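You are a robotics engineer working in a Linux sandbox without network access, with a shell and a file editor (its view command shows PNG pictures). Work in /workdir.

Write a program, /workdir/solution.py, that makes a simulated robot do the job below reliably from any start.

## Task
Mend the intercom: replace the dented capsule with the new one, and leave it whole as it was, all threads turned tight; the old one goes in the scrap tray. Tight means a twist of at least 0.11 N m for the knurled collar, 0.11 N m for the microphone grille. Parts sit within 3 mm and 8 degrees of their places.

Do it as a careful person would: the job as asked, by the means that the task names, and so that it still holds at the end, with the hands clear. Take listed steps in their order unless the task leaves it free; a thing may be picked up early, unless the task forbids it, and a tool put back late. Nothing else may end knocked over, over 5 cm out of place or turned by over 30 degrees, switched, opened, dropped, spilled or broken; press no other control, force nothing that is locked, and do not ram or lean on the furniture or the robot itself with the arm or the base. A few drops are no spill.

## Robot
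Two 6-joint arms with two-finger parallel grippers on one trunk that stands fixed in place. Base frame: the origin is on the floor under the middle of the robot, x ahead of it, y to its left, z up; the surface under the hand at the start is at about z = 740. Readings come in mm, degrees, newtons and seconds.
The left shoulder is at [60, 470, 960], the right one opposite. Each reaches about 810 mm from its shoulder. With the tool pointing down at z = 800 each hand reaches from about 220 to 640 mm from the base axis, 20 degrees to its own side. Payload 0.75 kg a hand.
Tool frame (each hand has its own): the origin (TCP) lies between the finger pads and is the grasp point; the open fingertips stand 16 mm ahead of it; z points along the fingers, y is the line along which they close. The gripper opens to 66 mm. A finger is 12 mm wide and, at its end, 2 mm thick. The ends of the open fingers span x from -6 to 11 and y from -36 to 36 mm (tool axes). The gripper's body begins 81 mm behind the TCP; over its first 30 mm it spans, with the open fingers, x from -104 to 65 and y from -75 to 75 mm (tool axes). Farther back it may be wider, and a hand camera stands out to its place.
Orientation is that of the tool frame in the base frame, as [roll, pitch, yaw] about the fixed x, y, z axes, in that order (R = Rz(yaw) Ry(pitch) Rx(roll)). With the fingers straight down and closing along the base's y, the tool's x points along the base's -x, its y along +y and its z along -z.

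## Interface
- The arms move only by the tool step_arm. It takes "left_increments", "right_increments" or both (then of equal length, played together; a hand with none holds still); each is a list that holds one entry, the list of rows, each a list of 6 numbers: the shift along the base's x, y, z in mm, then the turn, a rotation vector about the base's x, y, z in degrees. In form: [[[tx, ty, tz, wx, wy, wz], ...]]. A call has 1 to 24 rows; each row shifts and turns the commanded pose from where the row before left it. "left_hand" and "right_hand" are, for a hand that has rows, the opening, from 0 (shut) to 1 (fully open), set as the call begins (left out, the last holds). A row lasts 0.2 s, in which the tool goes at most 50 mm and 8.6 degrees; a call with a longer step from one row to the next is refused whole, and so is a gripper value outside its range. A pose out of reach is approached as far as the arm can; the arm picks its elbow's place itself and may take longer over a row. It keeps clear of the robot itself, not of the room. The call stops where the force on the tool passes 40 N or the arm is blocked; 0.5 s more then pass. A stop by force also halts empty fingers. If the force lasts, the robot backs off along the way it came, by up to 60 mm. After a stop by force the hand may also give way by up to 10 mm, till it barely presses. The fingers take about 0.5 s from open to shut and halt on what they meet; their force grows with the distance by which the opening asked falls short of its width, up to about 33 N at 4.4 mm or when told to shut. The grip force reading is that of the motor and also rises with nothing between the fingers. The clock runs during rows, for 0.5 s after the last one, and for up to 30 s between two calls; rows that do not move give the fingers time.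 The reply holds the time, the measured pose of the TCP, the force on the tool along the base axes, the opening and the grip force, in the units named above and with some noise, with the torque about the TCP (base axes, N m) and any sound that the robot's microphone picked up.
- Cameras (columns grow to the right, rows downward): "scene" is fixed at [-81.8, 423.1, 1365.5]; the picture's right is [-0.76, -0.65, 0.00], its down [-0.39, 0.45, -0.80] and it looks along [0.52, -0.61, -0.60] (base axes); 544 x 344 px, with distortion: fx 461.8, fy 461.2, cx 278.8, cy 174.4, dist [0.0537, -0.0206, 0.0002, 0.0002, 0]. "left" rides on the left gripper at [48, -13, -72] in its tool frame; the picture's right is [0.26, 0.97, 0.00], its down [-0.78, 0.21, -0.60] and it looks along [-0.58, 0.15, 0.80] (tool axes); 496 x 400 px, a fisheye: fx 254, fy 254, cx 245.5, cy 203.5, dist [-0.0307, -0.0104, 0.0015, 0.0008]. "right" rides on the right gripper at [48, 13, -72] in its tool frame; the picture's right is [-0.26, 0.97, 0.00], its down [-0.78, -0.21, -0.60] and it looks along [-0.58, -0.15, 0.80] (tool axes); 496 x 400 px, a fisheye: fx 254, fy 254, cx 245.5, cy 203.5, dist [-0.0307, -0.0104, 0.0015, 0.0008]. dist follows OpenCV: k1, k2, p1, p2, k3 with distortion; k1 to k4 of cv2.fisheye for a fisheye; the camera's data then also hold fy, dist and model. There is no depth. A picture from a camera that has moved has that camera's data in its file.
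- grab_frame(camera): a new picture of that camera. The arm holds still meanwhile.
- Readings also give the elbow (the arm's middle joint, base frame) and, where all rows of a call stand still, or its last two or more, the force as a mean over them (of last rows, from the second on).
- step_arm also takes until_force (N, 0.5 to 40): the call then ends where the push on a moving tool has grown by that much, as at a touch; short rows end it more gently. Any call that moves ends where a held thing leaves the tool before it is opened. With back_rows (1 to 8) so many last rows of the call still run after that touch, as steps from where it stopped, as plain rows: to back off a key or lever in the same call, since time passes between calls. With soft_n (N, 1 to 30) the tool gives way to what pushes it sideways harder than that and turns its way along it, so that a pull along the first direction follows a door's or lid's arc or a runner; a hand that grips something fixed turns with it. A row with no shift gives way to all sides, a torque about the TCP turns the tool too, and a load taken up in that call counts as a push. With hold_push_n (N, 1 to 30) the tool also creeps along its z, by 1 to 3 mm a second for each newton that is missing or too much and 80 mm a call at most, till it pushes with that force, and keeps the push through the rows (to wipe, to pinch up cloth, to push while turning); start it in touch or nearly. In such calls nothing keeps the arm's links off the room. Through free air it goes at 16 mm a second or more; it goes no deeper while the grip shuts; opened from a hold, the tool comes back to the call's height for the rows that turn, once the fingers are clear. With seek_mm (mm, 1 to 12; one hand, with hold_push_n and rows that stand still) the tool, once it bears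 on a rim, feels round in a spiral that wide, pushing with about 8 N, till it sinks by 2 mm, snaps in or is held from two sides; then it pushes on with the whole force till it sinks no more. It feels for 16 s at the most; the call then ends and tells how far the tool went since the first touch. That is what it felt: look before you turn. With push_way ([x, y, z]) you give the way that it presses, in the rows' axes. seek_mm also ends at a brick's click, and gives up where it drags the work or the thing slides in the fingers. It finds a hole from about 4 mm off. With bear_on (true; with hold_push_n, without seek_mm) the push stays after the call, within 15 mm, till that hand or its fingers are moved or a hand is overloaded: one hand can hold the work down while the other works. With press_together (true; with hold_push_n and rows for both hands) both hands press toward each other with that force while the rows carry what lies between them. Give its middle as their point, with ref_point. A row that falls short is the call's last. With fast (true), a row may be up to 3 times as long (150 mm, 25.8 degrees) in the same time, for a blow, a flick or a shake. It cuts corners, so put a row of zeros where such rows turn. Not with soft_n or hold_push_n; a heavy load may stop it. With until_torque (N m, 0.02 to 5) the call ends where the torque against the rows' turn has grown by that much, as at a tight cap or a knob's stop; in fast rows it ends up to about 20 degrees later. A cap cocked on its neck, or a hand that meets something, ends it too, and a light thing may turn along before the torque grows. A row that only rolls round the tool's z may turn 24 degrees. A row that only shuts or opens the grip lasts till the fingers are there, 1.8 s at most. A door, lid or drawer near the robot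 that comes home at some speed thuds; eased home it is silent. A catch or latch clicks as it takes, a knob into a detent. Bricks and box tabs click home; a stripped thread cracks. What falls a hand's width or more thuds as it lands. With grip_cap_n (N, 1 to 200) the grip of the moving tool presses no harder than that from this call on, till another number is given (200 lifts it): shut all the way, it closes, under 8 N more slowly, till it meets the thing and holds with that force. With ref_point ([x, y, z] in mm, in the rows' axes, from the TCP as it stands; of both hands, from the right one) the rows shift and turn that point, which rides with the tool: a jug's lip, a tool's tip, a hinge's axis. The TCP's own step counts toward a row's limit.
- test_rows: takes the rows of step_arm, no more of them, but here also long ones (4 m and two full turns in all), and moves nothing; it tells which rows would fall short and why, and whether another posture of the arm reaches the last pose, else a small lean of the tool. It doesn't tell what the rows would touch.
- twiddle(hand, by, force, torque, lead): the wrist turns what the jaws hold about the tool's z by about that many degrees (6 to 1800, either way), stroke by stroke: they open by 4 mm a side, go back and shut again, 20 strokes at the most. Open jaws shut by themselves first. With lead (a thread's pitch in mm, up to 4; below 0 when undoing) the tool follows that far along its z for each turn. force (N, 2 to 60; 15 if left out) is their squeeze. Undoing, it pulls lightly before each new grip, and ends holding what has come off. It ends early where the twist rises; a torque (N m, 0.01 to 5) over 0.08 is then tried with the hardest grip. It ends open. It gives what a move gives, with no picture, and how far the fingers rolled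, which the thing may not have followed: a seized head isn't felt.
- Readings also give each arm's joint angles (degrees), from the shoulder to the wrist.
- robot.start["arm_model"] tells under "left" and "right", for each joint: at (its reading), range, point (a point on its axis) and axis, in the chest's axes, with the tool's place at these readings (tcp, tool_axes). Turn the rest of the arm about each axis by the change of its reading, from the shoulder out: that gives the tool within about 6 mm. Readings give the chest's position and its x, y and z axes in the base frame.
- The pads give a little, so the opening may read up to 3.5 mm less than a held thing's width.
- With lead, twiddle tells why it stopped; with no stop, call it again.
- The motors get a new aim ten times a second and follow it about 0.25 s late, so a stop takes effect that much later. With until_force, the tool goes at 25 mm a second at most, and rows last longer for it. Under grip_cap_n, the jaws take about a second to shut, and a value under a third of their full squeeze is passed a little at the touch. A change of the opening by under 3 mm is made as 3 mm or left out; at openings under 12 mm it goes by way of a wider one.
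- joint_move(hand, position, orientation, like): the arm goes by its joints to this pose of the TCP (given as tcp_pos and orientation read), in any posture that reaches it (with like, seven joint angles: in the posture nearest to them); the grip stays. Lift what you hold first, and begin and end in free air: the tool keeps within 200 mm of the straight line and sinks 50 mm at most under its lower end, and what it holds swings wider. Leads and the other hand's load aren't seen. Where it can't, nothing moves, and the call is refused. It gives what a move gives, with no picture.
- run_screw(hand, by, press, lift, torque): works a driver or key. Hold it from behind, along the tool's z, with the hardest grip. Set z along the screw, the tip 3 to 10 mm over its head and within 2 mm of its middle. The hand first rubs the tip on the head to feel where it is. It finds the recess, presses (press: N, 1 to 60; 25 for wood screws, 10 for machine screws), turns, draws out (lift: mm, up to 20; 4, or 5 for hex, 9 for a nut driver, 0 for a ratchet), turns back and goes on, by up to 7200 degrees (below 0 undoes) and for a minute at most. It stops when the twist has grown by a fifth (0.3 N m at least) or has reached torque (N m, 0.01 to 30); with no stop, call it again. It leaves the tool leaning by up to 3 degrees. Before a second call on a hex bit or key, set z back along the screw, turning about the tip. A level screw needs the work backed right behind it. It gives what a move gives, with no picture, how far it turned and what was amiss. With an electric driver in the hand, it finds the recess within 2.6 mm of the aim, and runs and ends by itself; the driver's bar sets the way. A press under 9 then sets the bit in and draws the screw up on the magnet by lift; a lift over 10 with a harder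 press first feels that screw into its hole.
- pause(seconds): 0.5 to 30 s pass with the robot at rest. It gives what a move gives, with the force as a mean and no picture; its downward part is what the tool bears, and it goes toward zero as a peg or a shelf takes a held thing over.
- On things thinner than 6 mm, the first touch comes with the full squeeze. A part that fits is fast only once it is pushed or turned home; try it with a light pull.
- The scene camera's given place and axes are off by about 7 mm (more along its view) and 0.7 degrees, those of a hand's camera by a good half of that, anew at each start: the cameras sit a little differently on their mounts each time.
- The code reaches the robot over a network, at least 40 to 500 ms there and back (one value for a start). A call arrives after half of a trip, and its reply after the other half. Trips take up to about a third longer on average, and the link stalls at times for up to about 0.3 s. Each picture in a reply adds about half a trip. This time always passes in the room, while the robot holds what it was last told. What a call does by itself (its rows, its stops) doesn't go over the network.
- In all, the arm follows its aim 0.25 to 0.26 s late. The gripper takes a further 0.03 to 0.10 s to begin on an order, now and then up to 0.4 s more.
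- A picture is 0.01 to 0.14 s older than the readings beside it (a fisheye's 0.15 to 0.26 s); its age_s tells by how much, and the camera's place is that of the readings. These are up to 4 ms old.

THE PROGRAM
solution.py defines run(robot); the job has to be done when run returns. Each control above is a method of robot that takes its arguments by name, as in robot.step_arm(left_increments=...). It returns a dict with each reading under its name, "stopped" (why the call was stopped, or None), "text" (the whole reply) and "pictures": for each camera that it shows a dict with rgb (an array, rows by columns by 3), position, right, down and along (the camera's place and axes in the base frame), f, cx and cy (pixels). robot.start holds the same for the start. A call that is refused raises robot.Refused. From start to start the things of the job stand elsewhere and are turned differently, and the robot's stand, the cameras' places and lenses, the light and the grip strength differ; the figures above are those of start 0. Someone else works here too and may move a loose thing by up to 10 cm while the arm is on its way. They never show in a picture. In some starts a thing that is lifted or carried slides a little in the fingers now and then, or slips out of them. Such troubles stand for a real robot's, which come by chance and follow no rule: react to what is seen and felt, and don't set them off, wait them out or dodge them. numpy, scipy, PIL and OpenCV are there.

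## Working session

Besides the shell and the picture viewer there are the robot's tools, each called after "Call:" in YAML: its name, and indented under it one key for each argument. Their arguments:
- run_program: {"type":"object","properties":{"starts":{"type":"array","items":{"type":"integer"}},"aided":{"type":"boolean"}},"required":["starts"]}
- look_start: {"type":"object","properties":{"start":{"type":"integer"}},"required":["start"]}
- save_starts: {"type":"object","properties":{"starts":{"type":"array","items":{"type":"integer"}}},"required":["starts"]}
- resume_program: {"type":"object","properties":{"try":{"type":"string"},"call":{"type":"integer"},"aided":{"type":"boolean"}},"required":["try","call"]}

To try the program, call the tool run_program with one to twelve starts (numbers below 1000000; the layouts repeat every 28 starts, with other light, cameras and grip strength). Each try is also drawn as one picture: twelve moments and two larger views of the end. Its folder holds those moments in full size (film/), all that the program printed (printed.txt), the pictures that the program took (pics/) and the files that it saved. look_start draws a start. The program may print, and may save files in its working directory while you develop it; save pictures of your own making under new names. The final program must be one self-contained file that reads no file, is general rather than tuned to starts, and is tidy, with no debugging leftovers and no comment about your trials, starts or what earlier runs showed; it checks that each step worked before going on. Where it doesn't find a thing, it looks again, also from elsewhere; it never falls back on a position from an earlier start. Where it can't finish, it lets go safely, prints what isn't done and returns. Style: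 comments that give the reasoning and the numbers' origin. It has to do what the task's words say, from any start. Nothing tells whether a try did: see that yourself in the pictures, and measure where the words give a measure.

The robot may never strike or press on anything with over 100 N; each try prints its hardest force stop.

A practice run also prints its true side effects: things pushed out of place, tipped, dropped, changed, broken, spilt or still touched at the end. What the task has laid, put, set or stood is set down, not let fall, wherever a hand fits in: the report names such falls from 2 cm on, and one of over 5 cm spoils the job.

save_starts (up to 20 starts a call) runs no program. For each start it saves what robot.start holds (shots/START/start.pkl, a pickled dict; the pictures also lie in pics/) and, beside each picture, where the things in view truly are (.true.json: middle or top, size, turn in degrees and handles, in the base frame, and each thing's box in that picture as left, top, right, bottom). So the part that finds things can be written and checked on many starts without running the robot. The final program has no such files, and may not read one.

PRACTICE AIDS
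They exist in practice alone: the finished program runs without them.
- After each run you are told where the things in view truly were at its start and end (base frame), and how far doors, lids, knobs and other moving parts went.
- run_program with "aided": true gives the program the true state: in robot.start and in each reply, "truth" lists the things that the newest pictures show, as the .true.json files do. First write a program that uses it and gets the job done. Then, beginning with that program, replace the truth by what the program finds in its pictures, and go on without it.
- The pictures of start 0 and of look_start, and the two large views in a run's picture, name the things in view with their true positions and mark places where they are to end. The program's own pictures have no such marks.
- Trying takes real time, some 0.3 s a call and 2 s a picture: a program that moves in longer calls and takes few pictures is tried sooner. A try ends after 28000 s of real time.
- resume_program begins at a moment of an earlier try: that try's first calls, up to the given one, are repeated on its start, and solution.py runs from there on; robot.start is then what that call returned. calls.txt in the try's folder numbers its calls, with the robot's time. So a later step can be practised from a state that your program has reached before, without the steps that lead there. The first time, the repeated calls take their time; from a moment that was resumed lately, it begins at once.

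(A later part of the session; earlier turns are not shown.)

View /tmp/w/a.png

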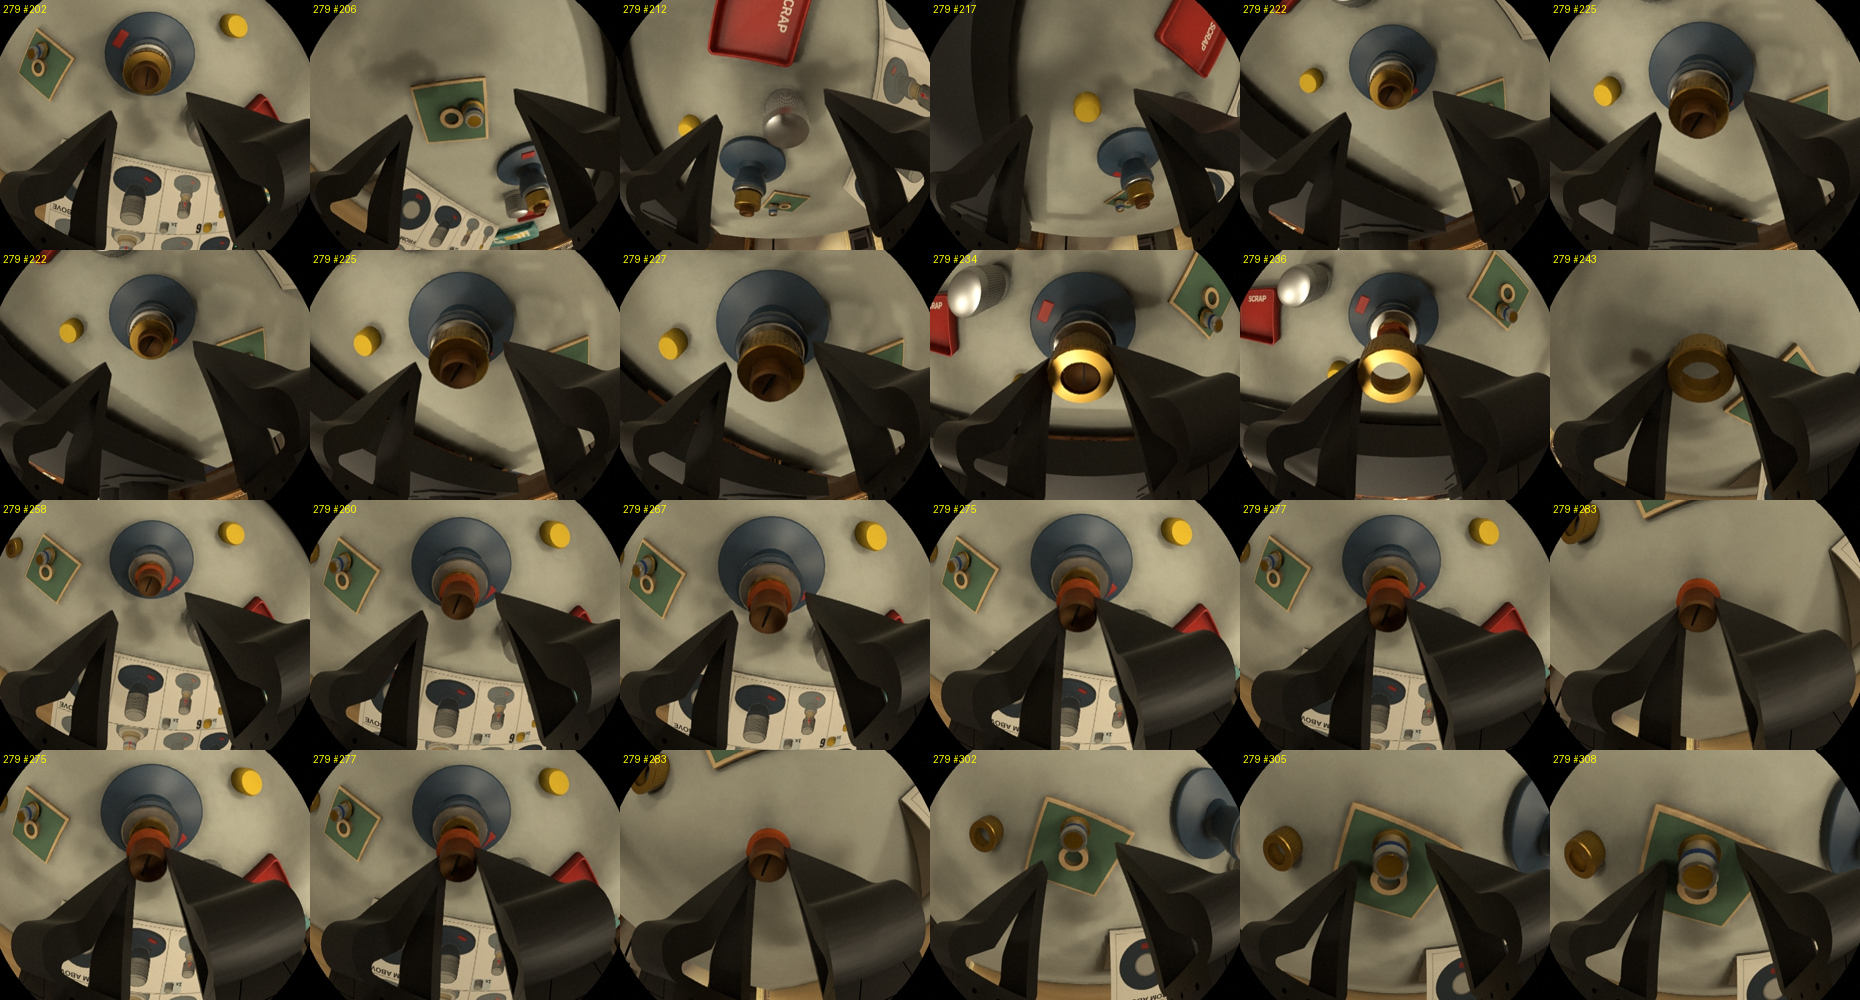

